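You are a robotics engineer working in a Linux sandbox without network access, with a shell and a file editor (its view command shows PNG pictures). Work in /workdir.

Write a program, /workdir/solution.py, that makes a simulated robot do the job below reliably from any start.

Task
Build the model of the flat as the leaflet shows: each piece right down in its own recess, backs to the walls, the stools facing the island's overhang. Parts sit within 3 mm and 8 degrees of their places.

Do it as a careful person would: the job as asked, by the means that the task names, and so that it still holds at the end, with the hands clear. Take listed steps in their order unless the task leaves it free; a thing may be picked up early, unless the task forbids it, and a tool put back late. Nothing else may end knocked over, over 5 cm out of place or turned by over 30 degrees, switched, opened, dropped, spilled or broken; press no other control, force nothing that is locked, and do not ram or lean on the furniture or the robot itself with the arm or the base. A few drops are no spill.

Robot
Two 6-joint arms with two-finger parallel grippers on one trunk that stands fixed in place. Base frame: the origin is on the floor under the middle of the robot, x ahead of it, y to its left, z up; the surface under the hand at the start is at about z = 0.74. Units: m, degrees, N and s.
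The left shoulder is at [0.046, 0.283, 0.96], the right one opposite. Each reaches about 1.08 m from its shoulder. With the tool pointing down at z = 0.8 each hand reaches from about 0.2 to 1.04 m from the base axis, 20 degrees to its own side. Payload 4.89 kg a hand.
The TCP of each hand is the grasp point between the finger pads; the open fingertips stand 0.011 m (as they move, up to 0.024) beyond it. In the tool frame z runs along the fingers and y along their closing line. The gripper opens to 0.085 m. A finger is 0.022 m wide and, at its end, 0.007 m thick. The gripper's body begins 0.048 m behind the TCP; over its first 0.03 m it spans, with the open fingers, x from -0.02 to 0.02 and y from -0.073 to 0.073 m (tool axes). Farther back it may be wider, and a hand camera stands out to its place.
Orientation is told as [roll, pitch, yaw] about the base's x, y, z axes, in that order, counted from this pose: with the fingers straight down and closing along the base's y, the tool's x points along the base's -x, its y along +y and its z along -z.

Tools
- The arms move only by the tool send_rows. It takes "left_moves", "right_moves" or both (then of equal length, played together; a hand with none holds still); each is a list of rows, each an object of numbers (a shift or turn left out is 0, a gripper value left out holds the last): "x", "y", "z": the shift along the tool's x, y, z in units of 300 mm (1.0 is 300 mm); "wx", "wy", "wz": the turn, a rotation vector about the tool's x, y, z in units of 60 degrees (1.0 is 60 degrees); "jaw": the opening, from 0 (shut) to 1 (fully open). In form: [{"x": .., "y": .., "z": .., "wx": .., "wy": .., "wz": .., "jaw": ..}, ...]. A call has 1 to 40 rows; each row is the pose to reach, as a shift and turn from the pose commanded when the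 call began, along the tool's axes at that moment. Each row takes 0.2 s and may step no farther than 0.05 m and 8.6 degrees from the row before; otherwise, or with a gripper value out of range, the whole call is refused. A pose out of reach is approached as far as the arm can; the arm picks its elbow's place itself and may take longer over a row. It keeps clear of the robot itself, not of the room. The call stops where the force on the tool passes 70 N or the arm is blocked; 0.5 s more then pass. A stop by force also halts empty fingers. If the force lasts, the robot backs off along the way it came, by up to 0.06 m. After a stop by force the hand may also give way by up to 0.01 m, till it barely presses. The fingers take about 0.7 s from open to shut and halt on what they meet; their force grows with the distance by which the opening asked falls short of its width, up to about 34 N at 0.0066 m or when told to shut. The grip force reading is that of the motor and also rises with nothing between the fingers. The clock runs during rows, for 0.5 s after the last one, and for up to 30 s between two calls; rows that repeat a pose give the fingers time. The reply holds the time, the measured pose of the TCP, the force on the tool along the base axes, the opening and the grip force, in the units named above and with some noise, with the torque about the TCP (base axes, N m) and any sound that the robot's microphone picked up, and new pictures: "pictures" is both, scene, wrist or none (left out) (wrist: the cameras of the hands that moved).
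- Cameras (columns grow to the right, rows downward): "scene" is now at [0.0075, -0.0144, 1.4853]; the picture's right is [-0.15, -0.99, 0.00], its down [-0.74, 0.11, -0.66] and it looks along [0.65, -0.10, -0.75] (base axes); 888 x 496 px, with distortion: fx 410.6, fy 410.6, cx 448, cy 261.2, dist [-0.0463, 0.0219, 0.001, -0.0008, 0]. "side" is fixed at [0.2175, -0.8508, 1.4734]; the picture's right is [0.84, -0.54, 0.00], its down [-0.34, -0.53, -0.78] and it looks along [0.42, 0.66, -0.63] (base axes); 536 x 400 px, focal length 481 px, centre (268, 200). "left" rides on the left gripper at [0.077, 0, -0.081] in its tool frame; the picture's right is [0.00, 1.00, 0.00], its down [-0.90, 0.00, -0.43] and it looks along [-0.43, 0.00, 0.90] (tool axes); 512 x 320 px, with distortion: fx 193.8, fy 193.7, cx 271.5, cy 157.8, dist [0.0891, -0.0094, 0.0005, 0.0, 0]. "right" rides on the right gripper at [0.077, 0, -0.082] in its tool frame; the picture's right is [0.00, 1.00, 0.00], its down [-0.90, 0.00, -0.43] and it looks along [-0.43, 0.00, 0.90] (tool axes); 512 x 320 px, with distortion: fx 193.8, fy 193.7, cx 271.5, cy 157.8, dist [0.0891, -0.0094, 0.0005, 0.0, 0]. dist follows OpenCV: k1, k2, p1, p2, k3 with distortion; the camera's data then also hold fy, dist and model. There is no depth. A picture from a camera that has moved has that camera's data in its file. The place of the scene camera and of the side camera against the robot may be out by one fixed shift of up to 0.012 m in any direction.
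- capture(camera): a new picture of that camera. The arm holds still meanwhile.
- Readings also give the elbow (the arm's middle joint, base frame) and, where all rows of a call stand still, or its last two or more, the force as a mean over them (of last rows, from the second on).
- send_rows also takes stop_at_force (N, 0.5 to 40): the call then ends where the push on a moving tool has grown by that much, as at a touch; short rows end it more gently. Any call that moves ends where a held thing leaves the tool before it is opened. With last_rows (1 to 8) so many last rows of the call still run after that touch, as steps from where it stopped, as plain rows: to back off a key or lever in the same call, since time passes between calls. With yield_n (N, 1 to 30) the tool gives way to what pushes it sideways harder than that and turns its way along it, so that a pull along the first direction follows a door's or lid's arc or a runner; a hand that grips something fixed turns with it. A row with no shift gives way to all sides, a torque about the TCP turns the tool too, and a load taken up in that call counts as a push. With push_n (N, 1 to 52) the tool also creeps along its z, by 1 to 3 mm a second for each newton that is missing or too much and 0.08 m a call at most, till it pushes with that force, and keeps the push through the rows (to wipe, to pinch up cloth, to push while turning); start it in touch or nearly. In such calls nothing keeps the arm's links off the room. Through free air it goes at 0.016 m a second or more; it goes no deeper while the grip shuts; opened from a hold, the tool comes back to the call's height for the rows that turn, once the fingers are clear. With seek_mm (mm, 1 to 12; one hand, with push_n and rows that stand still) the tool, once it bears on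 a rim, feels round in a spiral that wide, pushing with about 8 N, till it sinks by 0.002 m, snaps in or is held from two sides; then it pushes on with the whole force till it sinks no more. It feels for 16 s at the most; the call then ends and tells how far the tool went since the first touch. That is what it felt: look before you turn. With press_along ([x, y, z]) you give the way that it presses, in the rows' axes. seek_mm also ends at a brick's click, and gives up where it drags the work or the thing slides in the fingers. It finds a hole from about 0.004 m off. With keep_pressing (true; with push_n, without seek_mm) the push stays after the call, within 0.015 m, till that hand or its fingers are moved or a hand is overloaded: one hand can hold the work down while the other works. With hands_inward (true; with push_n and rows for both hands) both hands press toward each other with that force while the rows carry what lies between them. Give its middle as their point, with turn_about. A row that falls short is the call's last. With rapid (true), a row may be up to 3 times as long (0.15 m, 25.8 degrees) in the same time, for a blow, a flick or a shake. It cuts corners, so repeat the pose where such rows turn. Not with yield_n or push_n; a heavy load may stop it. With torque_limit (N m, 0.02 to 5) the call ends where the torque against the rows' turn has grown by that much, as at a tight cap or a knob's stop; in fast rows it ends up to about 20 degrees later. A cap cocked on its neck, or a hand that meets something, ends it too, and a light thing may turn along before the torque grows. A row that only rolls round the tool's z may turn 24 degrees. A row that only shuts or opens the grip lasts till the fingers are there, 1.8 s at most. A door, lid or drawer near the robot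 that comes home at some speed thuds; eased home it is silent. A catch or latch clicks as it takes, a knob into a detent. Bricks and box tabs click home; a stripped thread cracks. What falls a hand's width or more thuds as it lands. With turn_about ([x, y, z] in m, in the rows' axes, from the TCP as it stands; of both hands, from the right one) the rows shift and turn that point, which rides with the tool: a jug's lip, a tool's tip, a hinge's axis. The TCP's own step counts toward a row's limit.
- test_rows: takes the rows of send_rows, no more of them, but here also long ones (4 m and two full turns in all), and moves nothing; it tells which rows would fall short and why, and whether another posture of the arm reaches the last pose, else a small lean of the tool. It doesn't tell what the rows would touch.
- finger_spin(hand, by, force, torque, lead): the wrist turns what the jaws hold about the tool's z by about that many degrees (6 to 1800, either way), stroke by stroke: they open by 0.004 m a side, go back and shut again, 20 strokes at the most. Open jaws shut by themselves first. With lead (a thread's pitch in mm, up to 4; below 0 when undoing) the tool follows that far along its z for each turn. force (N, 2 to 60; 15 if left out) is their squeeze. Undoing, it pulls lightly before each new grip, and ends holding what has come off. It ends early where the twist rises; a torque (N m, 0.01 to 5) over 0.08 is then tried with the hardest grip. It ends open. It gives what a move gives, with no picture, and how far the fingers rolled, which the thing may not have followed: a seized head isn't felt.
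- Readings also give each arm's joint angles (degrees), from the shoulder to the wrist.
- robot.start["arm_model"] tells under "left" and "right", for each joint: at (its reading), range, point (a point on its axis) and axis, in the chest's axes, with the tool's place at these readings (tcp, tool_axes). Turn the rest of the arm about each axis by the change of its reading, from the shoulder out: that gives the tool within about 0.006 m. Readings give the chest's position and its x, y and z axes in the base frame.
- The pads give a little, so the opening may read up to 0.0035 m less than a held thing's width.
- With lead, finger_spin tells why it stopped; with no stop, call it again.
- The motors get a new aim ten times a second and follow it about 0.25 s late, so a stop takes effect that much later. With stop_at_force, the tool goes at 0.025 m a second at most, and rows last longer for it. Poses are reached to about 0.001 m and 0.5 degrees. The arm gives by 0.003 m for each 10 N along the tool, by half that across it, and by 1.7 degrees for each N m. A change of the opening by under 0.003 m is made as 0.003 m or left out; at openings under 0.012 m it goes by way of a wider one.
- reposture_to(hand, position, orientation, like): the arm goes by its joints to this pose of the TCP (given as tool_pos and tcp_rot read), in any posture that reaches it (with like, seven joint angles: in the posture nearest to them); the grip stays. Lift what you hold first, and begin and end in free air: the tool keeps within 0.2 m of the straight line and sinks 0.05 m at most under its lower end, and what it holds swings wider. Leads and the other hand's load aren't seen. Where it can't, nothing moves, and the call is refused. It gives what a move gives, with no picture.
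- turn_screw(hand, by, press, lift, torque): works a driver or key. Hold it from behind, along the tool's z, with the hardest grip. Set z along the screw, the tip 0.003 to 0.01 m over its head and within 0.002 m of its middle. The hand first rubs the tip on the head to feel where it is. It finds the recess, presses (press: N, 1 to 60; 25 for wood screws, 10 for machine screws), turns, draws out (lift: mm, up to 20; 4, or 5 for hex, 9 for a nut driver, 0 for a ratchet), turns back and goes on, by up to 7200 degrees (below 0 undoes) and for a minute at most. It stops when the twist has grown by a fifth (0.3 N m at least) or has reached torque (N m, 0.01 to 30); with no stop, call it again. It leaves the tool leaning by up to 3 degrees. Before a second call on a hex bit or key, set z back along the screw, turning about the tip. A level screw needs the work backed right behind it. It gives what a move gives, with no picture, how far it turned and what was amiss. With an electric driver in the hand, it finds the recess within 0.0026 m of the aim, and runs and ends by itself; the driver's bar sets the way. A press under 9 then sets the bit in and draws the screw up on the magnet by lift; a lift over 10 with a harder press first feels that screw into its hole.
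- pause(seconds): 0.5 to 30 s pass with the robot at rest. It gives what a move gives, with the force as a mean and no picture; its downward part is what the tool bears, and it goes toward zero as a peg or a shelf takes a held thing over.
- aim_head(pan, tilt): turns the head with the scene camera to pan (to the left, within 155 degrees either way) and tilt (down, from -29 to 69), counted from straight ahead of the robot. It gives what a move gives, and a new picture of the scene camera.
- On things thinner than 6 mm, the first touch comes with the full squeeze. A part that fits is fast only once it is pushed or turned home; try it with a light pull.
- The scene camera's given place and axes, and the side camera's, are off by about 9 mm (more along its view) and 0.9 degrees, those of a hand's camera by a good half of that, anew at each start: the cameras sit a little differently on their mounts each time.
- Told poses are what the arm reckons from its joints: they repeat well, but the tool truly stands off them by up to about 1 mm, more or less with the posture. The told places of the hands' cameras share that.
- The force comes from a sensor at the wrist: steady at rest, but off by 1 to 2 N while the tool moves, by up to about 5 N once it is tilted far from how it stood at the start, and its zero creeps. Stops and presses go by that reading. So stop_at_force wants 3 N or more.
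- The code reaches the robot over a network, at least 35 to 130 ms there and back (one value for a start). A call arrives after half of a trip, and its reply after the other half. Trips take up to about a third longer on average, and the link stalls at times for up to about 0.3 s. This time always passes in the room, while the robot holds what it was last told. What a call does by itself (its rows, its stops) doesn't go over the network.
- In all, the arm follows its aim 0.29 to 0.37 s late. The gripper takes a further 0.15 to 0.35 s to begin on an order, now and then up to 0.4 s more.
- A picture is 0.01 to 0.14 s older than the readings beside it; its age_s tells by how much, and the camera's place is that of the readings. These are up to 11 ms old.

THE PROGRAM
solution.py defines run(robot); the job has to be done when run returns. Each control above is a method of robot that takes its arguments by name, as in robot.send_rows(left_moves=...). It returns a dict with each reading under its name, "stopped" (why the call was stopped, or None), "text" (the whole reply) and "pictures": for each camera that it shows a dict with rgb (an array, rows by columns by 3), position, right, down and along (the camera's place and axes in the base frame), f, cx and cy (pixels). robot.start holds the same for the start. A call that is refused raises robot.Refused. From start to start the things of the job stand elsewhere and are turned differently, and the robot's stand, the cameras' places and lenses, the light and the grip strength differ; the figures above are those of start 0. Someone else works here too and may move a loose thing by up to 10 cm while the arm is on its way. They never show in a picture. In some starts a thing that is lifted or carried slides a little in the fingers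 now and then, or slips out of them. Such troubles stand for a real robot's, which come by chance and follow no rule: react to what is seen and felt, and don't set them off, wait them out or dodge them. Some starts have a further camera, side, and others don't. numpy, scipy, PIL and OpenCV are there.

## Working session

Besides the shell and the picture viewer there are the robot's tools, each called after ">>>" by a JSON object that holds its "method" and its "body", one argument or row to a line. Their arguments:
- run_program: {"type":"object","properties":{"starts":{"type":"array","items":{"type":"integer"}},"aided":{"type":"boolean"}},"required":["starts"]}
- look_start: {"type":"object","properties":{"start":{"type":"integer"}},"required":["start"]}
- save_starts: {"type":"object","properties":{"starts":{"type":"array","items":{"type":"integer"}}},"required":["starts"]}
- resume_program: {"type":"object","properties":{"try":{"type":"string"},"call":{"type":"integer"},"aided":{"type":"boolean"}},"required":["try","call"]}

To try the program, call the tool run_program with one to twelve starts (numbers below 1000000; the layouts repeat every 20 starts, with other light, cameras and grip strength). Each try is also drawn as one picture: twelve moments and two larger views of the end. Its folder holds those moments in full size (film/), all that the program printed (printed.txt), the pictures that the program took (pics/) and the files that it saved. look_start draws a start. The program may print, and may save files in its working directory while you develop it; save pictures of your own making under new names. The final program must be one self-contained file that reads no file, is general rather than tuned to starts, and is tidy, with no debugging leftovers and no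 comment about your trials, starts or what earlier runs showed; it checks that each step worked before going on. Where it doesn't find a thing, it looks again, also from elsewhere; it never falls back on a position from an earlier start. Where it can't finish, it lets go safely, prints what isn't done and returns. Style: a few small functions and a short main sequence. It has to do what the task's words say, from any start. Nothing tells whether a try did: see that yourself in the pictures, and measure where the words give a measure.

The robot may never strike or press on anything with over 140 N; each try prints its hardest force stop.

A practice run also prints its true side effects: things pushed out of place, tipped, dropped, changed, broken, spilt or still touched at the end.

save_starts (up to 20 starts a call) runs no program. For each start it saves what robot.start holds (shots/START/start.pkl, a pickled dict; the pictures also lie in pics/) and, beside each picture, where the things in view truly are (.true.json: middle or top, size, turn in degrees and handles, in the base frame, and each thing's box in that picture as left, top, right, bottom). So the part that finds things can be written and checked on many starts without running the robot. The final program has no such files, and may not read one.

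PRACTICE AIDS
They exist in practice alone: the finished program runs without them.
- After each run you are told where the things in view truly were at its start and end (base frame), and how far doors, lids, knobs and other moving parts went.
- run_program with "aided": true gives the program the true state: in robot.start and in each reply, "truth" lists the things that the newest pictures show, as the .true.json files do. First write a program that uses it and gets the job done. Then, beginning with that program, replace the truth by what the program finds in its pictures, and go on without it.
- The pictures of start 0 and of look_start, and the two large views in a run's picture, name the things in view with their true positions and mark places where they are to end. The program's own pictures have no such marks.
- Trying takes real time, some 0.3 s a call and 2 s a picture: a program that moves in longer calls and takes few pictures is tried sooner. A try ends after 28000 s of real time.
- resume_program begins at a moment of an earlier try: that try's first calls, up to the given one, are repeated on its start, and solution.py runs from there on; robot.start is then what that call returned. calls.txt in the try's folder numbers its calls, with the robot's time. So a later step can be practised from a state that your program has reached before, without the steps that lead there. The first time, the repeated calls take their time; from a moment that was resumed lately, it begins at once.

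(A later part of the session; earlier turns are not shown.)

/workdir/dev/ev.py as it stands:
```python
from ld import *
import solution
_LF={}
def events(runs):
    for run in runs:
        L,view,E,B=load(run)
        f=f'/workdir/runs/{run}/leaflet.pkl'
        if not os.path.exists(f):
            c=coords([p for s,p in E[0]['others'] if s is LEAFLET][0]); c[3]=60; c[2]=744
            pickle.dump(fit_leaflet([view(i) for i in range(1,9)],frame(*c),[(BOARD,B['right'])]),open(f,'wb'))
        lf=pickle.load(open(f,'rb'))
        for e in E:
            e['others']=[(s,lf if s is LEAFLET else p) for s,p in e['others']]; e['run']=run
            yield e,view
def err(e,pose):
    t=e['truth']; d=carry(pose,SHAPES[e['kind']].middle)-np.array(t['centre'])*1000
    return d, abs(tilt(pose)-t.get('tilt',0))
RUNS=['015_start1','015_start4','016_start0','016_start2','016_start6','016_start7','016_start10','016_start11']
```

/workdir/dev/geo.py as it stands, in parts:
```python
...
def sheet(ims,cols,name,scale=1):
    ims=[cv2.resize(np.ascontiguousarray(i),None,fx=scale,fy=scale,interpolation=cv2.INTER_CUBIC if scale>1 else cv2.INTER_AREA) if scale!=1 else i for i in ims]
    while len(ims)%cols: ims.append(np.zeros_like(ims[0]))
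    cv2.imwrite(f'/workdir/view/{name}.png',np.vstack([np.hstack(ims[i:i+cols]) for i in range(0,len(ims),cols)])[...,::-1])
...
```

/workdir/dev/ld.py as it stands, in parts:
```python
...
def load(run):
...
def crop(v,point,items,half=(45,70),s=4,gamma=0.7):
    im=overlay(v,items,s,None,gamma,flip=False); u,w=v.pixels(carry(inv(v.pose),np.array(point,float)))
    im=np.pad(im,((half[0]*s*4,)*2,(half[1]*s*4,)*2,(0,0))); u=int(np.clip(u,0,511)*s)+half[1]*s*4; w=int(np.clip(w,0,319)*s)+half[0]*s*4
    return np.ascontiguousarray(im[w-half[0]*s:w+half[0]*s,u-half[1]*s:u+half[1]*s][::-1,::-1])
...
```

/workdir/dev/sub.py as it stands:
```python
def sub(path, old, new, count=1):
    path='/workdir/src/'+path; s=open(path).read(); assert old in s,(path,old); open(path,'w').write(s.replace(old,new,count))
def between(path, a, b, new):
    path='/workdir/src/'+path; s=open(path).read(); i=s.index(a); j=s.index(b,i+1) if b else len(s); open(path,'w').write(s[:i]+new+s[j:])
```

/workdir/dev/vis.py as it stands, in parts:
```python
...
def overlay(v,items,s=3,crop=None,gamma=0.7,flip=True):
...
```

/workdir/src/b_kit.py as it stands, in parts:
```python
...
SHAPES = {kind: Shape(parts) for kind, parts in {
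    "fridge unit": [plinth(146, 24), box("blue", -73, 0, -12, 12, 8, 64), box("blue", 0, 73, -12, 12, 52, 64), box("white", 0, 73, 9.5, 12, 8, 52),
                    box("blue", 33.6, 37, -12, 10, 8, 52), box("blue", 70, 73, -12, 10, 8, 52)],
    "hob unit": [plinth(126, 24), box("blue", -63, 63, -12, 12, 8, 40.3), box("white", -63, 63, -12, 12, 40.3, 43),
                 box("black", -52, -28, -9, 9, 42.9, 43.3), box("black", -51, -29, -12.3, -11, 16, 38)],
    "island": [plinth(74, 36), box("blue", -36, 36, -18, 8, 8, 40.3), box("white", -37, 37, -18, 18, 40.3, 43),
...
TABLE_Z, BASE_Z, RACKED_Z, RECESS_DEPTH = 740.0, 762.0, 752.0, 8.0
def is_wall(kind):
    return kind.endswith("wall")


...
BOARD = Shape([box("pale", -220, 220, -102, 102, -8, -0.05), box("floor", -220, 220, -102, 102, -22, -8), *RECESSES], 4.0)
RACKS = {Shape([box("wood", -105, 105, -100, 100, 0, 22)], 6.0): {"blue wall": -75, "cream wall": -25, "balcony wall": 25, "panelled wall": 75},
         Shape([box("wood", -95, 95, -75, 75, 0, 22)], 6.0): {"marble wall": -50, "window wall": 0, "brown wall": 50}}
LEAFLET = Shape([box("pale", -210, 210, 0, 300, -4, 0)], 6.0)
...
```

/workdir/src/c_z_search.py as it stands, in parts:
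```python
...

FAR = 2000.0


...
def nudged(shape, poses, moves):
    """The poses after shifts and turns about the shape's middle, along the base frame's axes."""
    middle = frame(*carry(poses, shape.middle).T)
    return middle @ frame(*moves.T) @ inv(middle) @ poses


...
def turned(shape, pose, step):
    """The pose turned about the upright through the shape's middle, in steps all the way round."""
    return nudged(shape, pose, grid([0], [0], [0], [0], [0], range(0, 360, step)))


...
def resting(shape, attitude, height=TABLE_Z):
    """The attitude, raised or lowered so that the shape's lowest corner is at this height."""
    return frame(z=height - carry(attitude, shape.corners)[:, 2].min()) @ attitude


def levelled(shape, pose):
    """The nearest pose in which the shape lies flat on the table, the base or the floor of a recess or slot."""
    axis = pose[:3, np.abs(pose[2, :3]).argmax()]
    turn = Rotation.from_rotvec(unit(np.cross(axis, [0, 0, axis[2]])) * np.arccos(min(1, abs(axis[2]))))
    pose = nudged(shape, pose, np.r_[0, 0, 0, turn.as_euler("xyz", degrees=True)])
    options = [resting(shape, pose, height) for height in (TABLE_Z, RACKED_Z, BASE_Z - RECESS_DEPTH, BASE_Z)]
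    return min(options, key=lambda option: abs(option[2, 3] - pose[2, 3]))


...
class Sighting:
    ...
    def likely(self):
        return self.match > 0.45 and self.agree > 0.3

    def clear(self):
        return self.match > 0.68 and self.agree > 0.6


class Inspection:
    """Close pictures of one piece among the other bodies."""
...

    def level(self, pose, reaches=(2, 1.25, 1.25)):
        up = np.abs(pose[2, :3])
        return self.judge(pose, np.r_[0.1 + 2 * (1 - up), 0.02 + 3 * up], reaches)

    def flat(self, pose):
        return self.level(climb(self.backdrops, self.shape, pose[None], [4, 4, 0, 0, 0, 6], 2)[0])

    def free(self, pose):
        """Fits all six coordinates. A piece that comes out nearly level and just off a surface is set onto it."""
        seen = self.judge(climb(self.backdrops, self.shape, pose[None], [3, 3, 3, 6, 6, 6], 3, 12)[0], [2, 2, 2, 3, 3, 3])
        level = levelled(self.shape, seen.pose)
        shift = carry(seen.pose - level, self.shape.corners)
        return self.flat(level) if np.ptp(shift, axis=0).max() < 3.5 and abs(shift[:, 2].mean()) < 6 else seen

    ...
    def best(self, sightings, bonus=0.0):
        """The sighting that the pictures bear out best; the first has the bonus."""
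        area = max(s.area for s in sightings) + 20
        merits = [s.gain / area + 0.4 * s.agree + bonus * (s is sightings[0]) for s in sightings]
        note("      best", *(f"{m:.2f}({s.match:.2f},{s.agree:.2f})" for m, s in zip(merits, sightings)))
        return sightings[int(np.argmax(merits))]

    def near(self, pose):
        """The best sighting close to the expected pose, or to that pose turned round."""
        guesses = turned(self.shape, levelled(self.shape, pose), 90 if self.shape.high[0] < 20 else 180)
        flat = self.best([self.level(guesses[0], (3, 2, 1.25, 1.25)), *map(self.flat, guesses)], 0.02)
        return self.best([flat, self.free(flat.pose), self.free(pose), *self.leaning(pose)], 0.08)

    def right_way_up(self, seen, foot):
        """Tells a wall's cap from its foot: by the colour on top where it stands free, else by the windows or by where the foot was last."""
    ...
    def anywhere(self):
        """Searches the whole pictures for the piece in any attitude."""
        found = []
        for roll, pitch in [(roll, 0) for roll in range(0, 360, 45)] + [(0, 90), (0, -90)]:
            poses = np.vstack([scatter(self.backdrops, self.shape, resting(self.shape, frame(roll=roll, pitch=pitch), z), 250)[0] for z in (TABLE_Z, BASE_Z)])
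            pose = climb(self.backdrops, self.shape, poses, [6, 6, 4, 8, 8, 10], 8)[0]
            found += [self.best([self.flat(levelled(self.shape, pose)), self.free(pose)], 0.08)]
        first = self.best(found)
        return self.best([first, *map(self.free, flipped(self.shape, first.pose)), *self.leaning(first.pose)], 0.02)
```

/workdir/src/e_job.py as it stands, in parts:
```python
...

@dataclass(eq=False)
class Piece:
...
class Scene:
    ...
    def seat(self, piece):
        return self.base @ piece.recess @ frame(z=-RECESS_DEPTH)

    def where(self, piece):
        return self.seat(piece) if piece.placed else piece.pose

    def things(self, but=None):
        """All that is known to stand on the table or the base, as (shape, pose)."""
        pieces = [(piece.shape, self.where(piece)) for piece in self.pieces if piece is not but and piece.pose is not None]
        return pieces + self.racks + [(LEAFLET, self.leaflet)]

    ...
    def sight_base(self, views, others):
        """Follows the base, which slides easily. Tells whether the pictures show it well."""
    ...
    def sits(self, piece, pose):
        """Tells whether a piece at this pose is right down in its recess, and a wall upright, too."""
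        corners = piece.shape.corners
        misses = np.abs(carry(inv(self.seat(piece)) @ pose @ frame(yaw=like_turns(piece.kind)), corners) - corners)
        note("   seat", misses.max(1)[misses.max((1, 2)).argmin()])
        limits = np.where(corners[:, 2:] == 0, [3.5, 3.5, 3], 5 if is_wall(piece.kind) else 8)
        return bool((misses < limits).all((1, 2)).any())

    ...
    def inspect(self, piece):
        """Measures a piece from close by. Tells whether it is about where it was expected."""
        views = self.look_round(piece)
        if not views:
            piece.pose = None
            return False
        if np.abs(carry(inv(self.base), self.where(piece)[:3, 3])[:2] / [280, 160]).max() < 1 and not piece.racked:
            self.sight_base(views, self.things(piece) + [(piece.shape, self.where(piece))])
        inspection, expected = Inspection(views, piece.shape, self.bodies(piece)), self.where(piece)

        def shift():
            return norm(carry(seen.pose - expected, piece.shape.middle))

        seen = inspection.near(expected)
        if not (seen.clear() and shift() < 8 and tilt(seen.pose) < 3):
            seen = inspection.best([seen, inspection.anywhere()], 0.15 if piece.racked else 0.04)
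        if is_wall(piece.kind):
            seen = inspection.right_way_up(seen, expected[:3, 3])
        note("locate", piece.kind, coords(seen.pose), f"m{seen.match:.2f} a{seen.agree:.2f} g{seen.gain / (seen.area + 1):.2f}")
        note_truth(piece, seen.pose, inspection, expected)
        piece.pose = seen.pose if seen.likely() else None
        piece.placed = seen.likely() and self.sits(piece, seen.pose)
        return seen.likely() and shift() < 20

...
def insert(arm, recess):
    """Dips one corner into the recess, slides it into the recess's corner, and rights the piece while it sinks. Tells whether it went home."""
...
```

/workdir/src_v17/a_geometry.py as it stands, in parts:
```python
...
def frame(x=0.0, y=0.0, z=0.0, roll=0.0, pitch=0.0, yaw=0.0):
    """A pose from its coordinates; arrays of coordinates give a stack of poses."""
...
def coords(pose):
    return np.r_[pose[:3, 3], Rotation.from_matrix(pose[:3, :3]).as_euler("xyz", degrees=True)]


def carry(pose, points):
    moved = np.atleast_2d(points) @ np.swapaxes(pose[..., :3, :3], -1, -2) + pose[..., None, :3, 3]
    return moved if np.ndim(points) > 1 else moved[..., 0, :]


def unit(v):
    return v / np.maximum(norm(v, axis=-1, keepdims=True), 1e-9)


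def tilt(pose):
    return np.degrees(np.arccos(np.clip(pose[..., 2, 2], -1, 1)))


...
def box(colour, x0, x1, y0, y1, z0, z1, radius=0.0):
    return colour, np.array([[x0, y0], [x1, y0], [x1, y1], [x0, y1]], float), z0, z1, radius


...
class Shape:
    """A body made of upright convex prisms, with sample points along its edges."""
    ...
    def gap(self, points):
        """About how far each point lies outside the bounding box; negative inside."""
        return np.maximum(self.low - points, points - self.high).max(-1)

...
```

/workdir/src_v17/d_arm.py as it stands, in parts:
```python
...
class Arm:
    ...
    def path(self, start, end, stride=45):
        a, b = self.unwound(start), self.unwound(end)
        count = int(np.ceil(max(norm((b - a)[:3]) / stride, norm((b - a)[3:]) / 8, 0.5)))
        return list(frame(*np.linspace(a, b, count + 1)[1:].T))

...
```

```bash
cd /workdir; dev/nt 018_start15 1180 1330 | grep -E "seat|locate|truth|base" | cut -c1-120;  dev/nt 018_start24 1200 1344 | grep -E "seat|locate|truth|base" | cut -c1-120; python - <<'E'
import sys; sys.path.insert(0,'dev')
from sub import *
between('c_z_search.py','def levelled(','@dataclass','')
sub('c_z_search.py','''    def level(self, pose, reaches''','''    def levelled(self, pose):
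        """The poses close to this one in which the piece lies flat on what is under it, the nearest first."""
        axis, heights = pose[:3, np.abs(pose[2, :3]).argmax()], [TABLE_Z]
        turn = Rotation.from_rotvec(unit(np.cross(axis, [0, 0, axis[2]])) * np.arccos(min(1, abs(axis[2]))))
        pose = nudged(self.shape, pose, np.r_[0, 0, 0, turn.as_euler("xyz", degrees=True)])
        for shape, at in self.others:
            if (shape is BOARD or shape in RACKS) and (np.abs(carry(inv(at) @ pose, self.shape.middle)) < shape.high)[:2].all():
                heights = [BASE_Z, BASE_Z - RECESS_DEPTH if shape is BOARD else RACKED_Z][:1 + (tilt(pose) < 1)]
        return sorted((resting(self.shape, pose, height) for height in heights), key=lambda option: abs(option[2, 3] - pose[2, 3]))

    def level(self, pose, reaches''')
sub('c_z_search.py','level = levelled(self.shape, seen.pose)','level = self.levelled(seen.pose)[0]')
sub('c_z_search.py','''        guesses = turned(self.shape, levelled(self.shape, pose), 90 if self.shape.high[0] < 20 else 180)
''','''        guesses = np.vstack([turned(self.shape, level, 90 if self.shape.high[0] < 20 else 180) for level in self.levelled(pose)])
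''')
sub('c_z_search.py','found += [self.best([self.flat(levelled(self.shape, pose)), self.free(pose)], 0.08)]','found += [self.best([self.best([*map(self.flat, self.levelled(pose))]), self.free(pose)], 0.08)]')
sub('c_z_search.py','s.gain / area + 0.4 * s.agree','s.gain / area + EDGES * s.agree')
sub('c_z_search.py','FAR = 2000.0','FAR = 2000.0\nEDGES = 0.6')
sub('e_job.py','''        if np.abs(carry(inv(self.base), self.where(piece)[:3, 3])[:2] / [280, 160]).max() < 1 and not piece.racked:
            self.sight_base(views, self.things(piece) + [(piece.shape, self.where(piece))])
''','')
sub('e_job.py','''        piece.pose = seen.pose if seen.likely() else None
''','''        if not self.sits(piece, seen.pose) and norm(seen.pose[:3, 3] - self.seat(piece)[:3, 3]) < 30:
            self.sight_base(views, self.things(piece) + [(piece.shape, seen.pose)])
        piece.pose = seen.pose if seen.likely() else None
''')
sub('e_job.py','[3.5, 3.5, 3], 5 if','[4.5, 4.5, 3], 5 if')
E
./build.sh; sed -n '/def inspect/,/def locate/p' src/e_job.py
```

```text
p157 1183.5 locate cream wall [ 679.3 190.9 752.1 0. 0. -104.1] m0.81 a0.73 g0.24
p157 1183.5 truth [0.3 0.9 0.1] yaw 0 tilt 0 0
p157 1183.5 seat [272.3 154.1 2.4]
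p160 1209.0 base [ 663. -197.3 -86.4] 0.96
p161 1214.7 base [ 662.8 -197.5 -86.6] 0.91
p163 1235.7 base [ 663.1 -196.9 -86.2] 0.76
p163 1235.7 locate cream wall [569.8 -82.6 754. -0. 0. 93.6] m0.90 a0.78 g0.71
p163 1235.7 truth [-0.2 0.4 0.1] yaw -179 tilt 0 0
p163 1235.7 seat [0.8 0.9 0.4]
p165 1247.7 base [ 663.3 -193.4 -86.5] 0.71
p165 1247.7 locate balcony wall [650.9 7.3 754.1 0. 0. 4.1] m0.91 a0.77 g0.59
p165 1247.7 truth [1.9 0.3 0.1] yaw -180 tilt 0 0
p165 1247.7 seat [0.1 5.8 0.3]
p168 1266.4 base [ 663.6 -197.8 -86.5] 0.94
p169 1272.3 base [ 663.8 -197.6 -86.4] 0.97
p171 1292.3 base [ 663.4 -197.5 -86.5] 0.79
p171 1292.3 locate balcony wall [651.4 8.5 754.1 -0. 0. 3.1] m0.92 a0.53 g0.63
p171 1292.3 truth [1.4 1.5 0.1] yaw 179 tilt 0 0
p171 1292.3 seat [0.7 1. 0.3]
p173 1305.1 base [ 663.3 -197.3 -86.5] 0.63
p173 1305.1 locate cream wall [571.3 -82.1 754. 0. 0. 93.5] m0.90 a0.87 g0.56
p173 1305.1 truth [1.3 0.9 0.1] yaw -180 tilt 0 0
p173 1305.1 seat [0.4 1.2 0.4]
p175 1314.7 base [ 663.7 -197.2 -86.4] 0.73
p175 1314.7 locate panelled wall [743. -82. 754.1 -0. 0. -86.8] m0.88 a0.73 g0.49
p175 1314.7 truth [1. 1. 0.1] yaw -1 tilt 0 0
p175 1314.7 seat [0.9 0.9 0.3]
p161 1200.2 base [ 676.5 -244.2 -89.4] 0.94
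p163 1220.9 base [ 676.8 -243.8 -89.3] 0.74
p163 1220.9 locate cream wall [ 589.6 -123.7 754. 0. 0. 90.7] m0.93 a0.89 g0.60
p163 1220.9 truth [-1.4 1.3 0. ] yaw 180 tilt 0 0
p163 1220.9 seat [0.2 0.5 0.5]
p165 1230.4 base [ 676.9 -239.8 -89.3] 0.75
p165 1230.4 locate balcony wall [674.2 -38. 754.1 0. 0. 0.5] m0.92 a0.84 g0.61
p165 1230.4 truth [-1.8 -0. 0.1] yaw 180 tilt 0 0
p165 1230.4 seat [0.3 4.5 0.6]
p168 1247.5 base [ 676.5 -244.1 -89.3] 0.89
p169 1253.2 base [ 676.4 -243.8 -89.2] 0.81
p171 1274.3 base [ 677. -239.6 -89.3] 0.75
p171 1274.3 locate balcony wall [674.2 -38. 754. 0. 0. 0.5] m0.92 a0.89 g0.61
p171 1274.3 truth [-1.8 0. 0.1] yaw 179 tilt 0 0
p171 1274.3 seat [0.5 4.7 0.6]
p174 1291.0 base [ 676.6 -244.2 -89.4] 0.89
p175 1297.0 base [ 677.1 -243.8 -89.3] 0.91
p177 1316.5 base [ 676.9 -243.5 -89.3] 0.72
p177 1316.5 locate balcony wall [675.1 -37.7 754. 0. 0. 0.7] m0.93 a0.87 g0.64
p177 1316.5 truth [-1.9 0.3 0.1] yaw 180 tilt 0 0
p177 1316.5 seat [0.7 0.3 0.6]
p179 1326.5 base [ 676.6 -244. -89.3] 0.74
p179 1326.5 locate cream wall [ 589.2 -123.9 754. -0. 0. 90.7] m0.93 a0.81 g0.59
p179 1326.5 truth [-1.8 1.2 0. ] yaw 180 tilt 0 0
p179 1326.5 seat [0.3 0.2 0.5]
p181 1336.4 base [ 676.9 -243.5 -89.4] 0.8
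p181 1336.4 locate panelled wall [ 761.5 -132.7 754. -0. 0. -89.6] m0.95 a0.91 g0.42
p181 1336.4 truth [-1.5 0.3 0. ] yaw 0 tilt 0 0
p181 1336.4 seat [1.1 0.6 0.5]
    def inspect(self, piece):
        """Measures a piece from close by. Tells whether it is about where it was expected."""
        views = self.look_round(piece)
        if not views:
            piece.pose = None
            return False
        inspection, expected = Inspection(views, piece.shape, self.bodies(piece)), self.where(piece)

        def shift():
            return norm(carry(seen.pose - expected, piece.shape.middle))

        seen = inspection.near(expected)
        if not (seen.clear() and shift() < 8 and tilt(seen.pose) < 3):
            seen = inspection.best([seen, inspection.anywhere()], 0.15 if piece.racked else 0.04)
        if is_wall(piece.kind):
            seen = inspection.right_way_up(seen, expected[:3, 3])
        note("locate", piece.kind, coords(seen.pose), f"m{seen.match:.2f} a{seen.agree:.2f} g{seen.gain / (seen.area + 1):.2f}")
        note_truth(piece, seen.pose, inspection, expected)
        if not self.sits(piece, seen.pose) and norm(seen.pose[:3, 3] - self.seat(piece)[:3, 3]) < 30:
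            self.sight_base(views, self.things(piece) + [(piece.shape, seen.pose)])
        piece.pose = seen.pose if seen.likely() else None
        piece.placed = seen.likely() and self.sits(piece, seen.pose)
        return seen.likely() and shift() < 20

    def locate(self, piece):
```

```bash
cd /workdir; python - <<'E'
import sys; sys.path.insert(0,'dev')
from sub import *
sub('e_job.py','if not self.sits(piece, seen.pose) and norm(seen.pose[:3, 3] - self.seat(piece)[:3, 3]) < 30:','if not (piece.racked or self.sits(piece, seen.pose)) and BOARD.gap(carry(inv(self.base), seen.pose[:3, 3])) < 60:')
E
./build.sh; cat > dev/w5.py <<'E'
from ev import *
import sys
runs=sys.argv[3:] or RUNS+['018_start19','018_start16','018_start24']
solution.EDGES=float(sys.argv[2])
for n,(e,view) in enumerate(events(runs)):
    if n%2!=int(sys.argv[1]) or 'truth' not in e: continue
    t=e['truth']; sh=SHAPES[e['kind']]; ex=norm(carry(e['expected'],sh.middle)-np.array(t['centre'])*1000)
    hard=ex>4 or t.get('tilt',0)>2 or norm(err(e,e['pose'])[0])>3
    if ex>110 or e['run']=='016_start6' and 340<e['pics'][1]<365 or not (hard or e['kind'] in('cream wall','panelled wall') or n%10<2): continue
    I=Inspection([view(i) for i in e['pics']],sh,e['others']); t0=time.time()
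    a=I.near(e['expected']); b=None; s=a
    if not (a.clear() and norm(carry(a.pose-e['expected'],sh.middle))<8 and tilt(a.pose)<3):
        b=I.anywhere(); s=I.best([a,b],0.15 if abs(e['expected'][2,3]-752)<0.5 else 0.04)
    if is_wall(e['kind']): s=I.right_way_up(s,e['expected'][:3,3])
    d,dt=err(e,s.pose)
    f=lambda x:f'{err(e,x.pose)[0].round()} t{tilt(x.pose):.0f} g{x.gain/(x.area+1):.2f} m{x.match:.2f} a{x.agree:.2f}|' if x else ''
    print('BAD' if norm(d)>4 or dt>4 else 'ok',e['run'][4:],e['pics'][1],e['kind'],t.get('tilt',0),'ex',round(ex),'near' if s is a else 'any',f(s),f(a),round(time.time()-t0,1),flush=True)
E
export OMP_NUM_THREADS=1; (dev/go 0 0.6 < dev/w5.py > /tmp/o0 2>&1 &  dev/go 1 0.6 < dev/w5.py > /tmp/o1 2>&1; wait); cat /tmp/o0 /tmp/o1 | grep -c ok; grep -hv ^ok /tmp/o0 /tmp/o1
```

```text
278
BAD start1 189 blue wall 73 ex 66 any [ 1. -0.  1.] t106 g0.98 m0.98 a0.97| [12. -3. 27.] t33 g0.71 m0.79 a0.25| 2.9
BAD start4 54 stool 0 ex 2 near [1. 0. 8.] t0 g0.35 m0.92 a0.67| [1. 0. 8.] t0 g0.35 m0.92 a0.67| 0.6
BAD start10 176 panelled wall 178 ex 5 any [ 2. -1.  3.] t2 g0.40 m0.91 a0.57| [-2. -0.  4.] t0 g0.40 m0.91 a0.48| 4.1
BAD start19 159 cream wall 0 ex 12 any [ 229. -222.  -28.] t45 g0.47 m0.54 a0.73| [ 1. -1.  0.] t0 g0.22 m0.81 a0.67| 3.0
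BAD start16 141 panelled wall 5 ex 2 any [ 4. -1.  0.] t0 g0.38 m0.96 a0.82| [ 4. -1.  0.] t0 g0.38 m0.96 a0.82| 1.2
BAD start16 189 panelled wall 9 ex 4 any [ 7. -1. -0.] t0 g0.36 m0.95 a0.71| [ 7. -1. -0.] t0 g0.36 m0.95 a0.72| 3.6
BAD start1 191 blue wall 73 ex 1 any [ 2. -0. -0.] t104 g0.99 m0.99 a0.98| [ 2. -0. -0.] t104 g0.99 m0.99 a0.98| 2.8
BAD start6 311 blue wall 87 ex 41 any [-2.  1. -3.] t96 g0.53 m0.85 a0.67| [-22.   2.  19.] t21 g0.22 m0.64 a0.37| 2.9
BAD start6 437 cream wall 8 ex 27 any [-1. -1. -6.] t167 g0.81 m0.94 a0.76| [ 2. -1.  4.] t2 g0.63 m0.82 a0.53| 3.6
BAD start11 142 panelled wall 0 ex 20 any [ 1. -2. -8.] t0 g0.70 m0.89 a0.78| [ 1. -2. -8.] t0 g0.70 m0.89 a0.78| 3.7
BAD start11 222 cream wall 19 ex 23 any [ 3. -1. -1.] t24 g0.38 m0.89 a0.81| [-9. -7.  1.] t0 g0.35 m0.81 a0.52| 3.3
```

```bash
cd /workdir; cat > /tmp/t.py <<'E'
from ev import *
solution.note=lambda *a: print(*a) 
ims=[]
for run,p in (('018_start19',159),('016_start11',142),('015_start4',54)):
    for e,view in events([run]):
        if e['pics'][1]!=p: continue
        sh=SHAPES[e['kind']]; I=Inspection([view(i) for i in e['pics']],sh,e['others']); print(run,coords(e['expected']),e['truth'])
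        a=I.near(e['expected']); n=solution.note; solution.note=lambda *a:None; b=I.anywhere(); solution.note=n; I.best([a,b]); print(a.area,b.area,coords(a.pose),coords(b.pose))
        for v in I.views:
            it=[(sh,a.pose,e['others'],(255,0,0)),(sh,b.pose,e['others'],(0,0,255))]
            ims.append(overlay(v,it,2)[20:620,100:900] if p==159 else crop(v,carry(a.pose,sh.middle),it,(75,100) if p==142 else (37,50),4 if p==142 else 8))
ims=[cv2.resize(i,(800,600)) for i in ims]
geo.sheet(ims,2,'a')
E
dev/go < /tmp/t.py
```

```text
018_start19 [639.6 233.5 762.1  -0.    0.   88.2] {'name': 'cream model wall', 'centre': [0.634, 0.232, 0.792], 'size': [0.178, 0.008, 0.08], 'yaw': -92.0, 'tilt': 0, 'foot_top_z': [0.752, 0.832]}
      best 0.52(0.78,0.57) 0.50(0.78,0.56) 0.49(0.77,0.56) 0.57(0.80,0.64) 0.57(0.80,0.65)
      best 0.65(0.80,0.65) 0.56(0.80,0.63) 0.56(0.79,0.64) 0.40(0.74,0.54) 0.57(0.77,0.70) 0.60(0.77,0.75) 0.46(0.73,0.61) 0.35(0.70,0.53) 0.24(0.66,0.49)
      best 0.61(0.80,0.65) 0.69(0.54,0.71)
7132 4065 [634.3 231.  752.    0.   -0.  -92.3] [ 855.4   48.1  744.8  -38.5   17.9 -157.1]
016_start11 [709.2  58.8 778.9   0.9   0.2 -90.4] {'name': 'panelled model wall', 'centre': [0.71, 0.051, 0.8], 'size': [0.198, 0.008, 0.08], 'yaw': -90.0, 'tilt': 0, 'foot_top_z': [0.76, 0.84]}
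      best 0.91(0.87,0.48) 1.02(0.91,0.56) 1.05(0.91,0.61) 1.08(0.89,0.78) 1.08(0.89,0.78)
      best 1.11(0.89,0.78) 0.97(0.91,0.57) 0.97(0.91,0.56) 0.49(0.67,0.39) 0.54(0.72,0.36) 0.49(0.70,0.32) 0.58(0.71,0.47) 0.59(0.71,0.51) 0.51(0.69,0.47)
      best 1.13(0.89,0.78) 1.16(0.92,0.75)
7883 8338 [711.2  49.5 752.1  -0.   -0.  -90.1] [710.5  49.7 755.8   1.9   0.2 -90.8]
015_start4 [ 741.8 -306.3  754.9    0.    -0.     0.6] {'name': 'model stool', 'centre': [0.741, -0.305, 0.776], 'size': [0.018, 0.018, 0.044], 'yaw': 0.0, 'tilt': 0, 'foot_top_z': [0.754, 0.798]}
      best 0.64(0.92,0.61) 0.55(0.94,0.45) 0.54(0.93,0.44) 0.63(0.91,0.60) 0.63(0.94,0.59) 0.64(0.91,0.54) 0.60(0.91,0.47) 0.58(0.88,0.48) 0.66(0.91,0.58)
      best 0.74(0.91,0.58) 0.66(0.91,0.57) 0.55(0.91,0.50)
      best 0.66(0.91,0.58) 0.73(0.92,0.68)
760 712 [ 741.2 -304.8  762.    -0.    -0.   -88.6] [ 741.5 -304.9  762.     0.     0.    -1.1]
```

View /workdir/view/a.png

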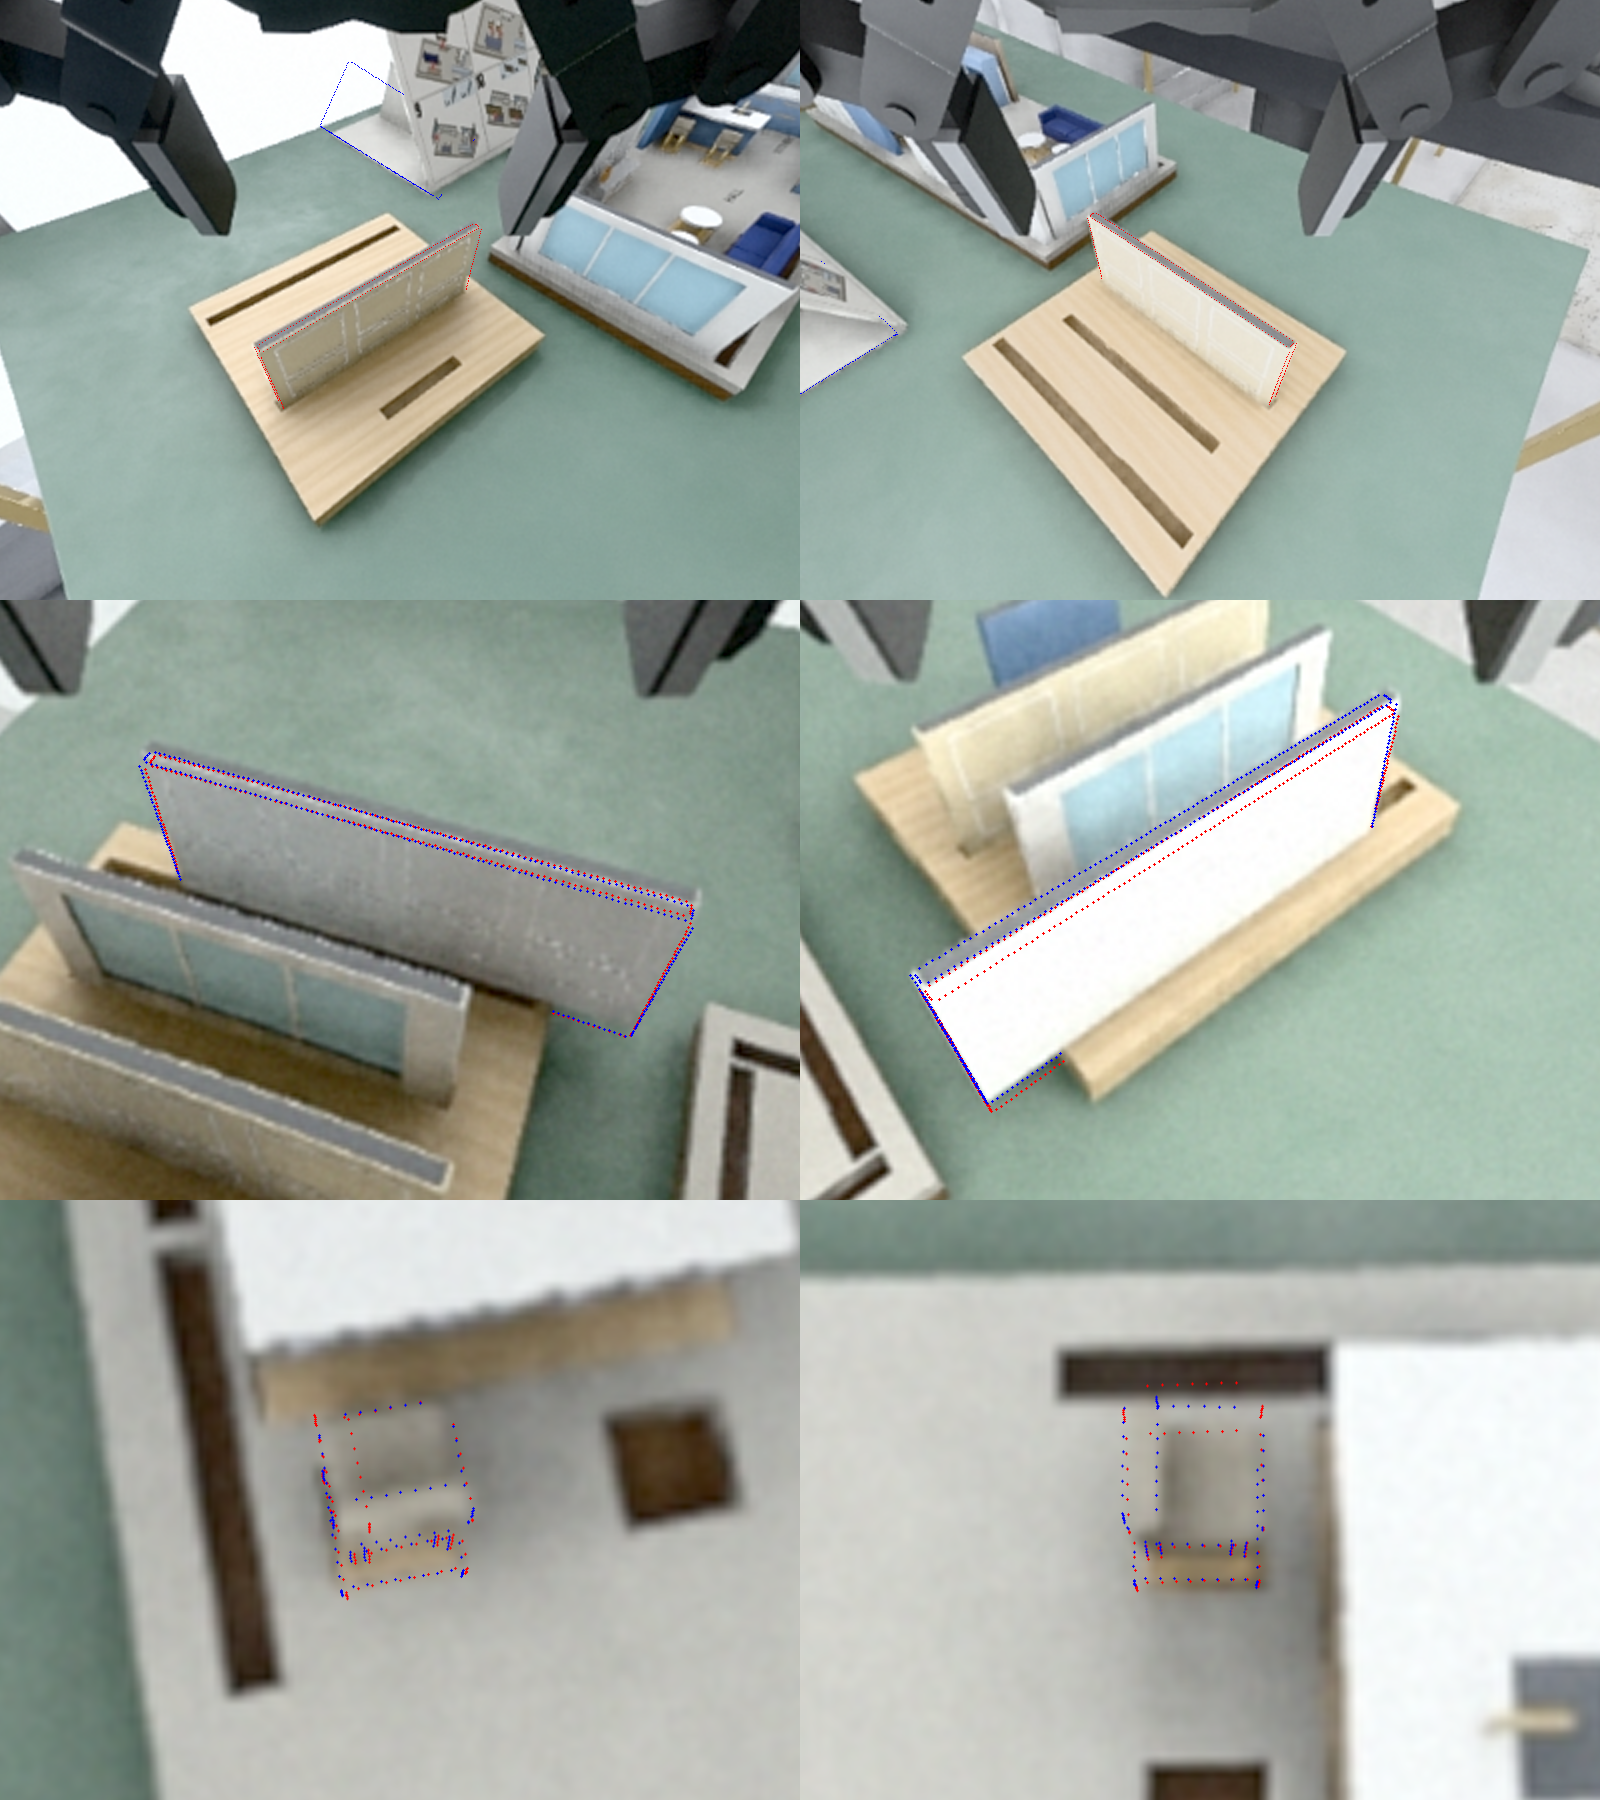

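```bash
cd /workdir; cat > /tmp/t.py <<'E'
from ev import *
ims=[]
for run,p in (('018_start19',158),('018_start16',169),('018_start19',156),('018_start21',119)):
    L,view,E,B=load(run); lf=pickle.load(open(f'runs/{run}/leaflet.pkl','rb')); v=view(p)
    S=Shape([box("pale",-210,210,0,170,-4,0)],6)
    print(coords(lf))
    ims.append(overlay(v,[(LEAFLET,lf,[],(0,0,255)),(S,lf@frame(roll=-60),[(LEAFLET,lf)],(255,0,0))],2))
geo.sheet(ims,2,'a')
E
dev/go < /tmp/t.py
```

```text
[ 768.2 -165.5  745.8   60.     0.2  -86.7]
[709.6 -28.2 741.5  60.   -0.5 -89.8]
[ 768.2 -165.5  745.8   60.     0.2  -86.7]
[797.  -87.2 743.3  60.    0.3 -89. ]
```

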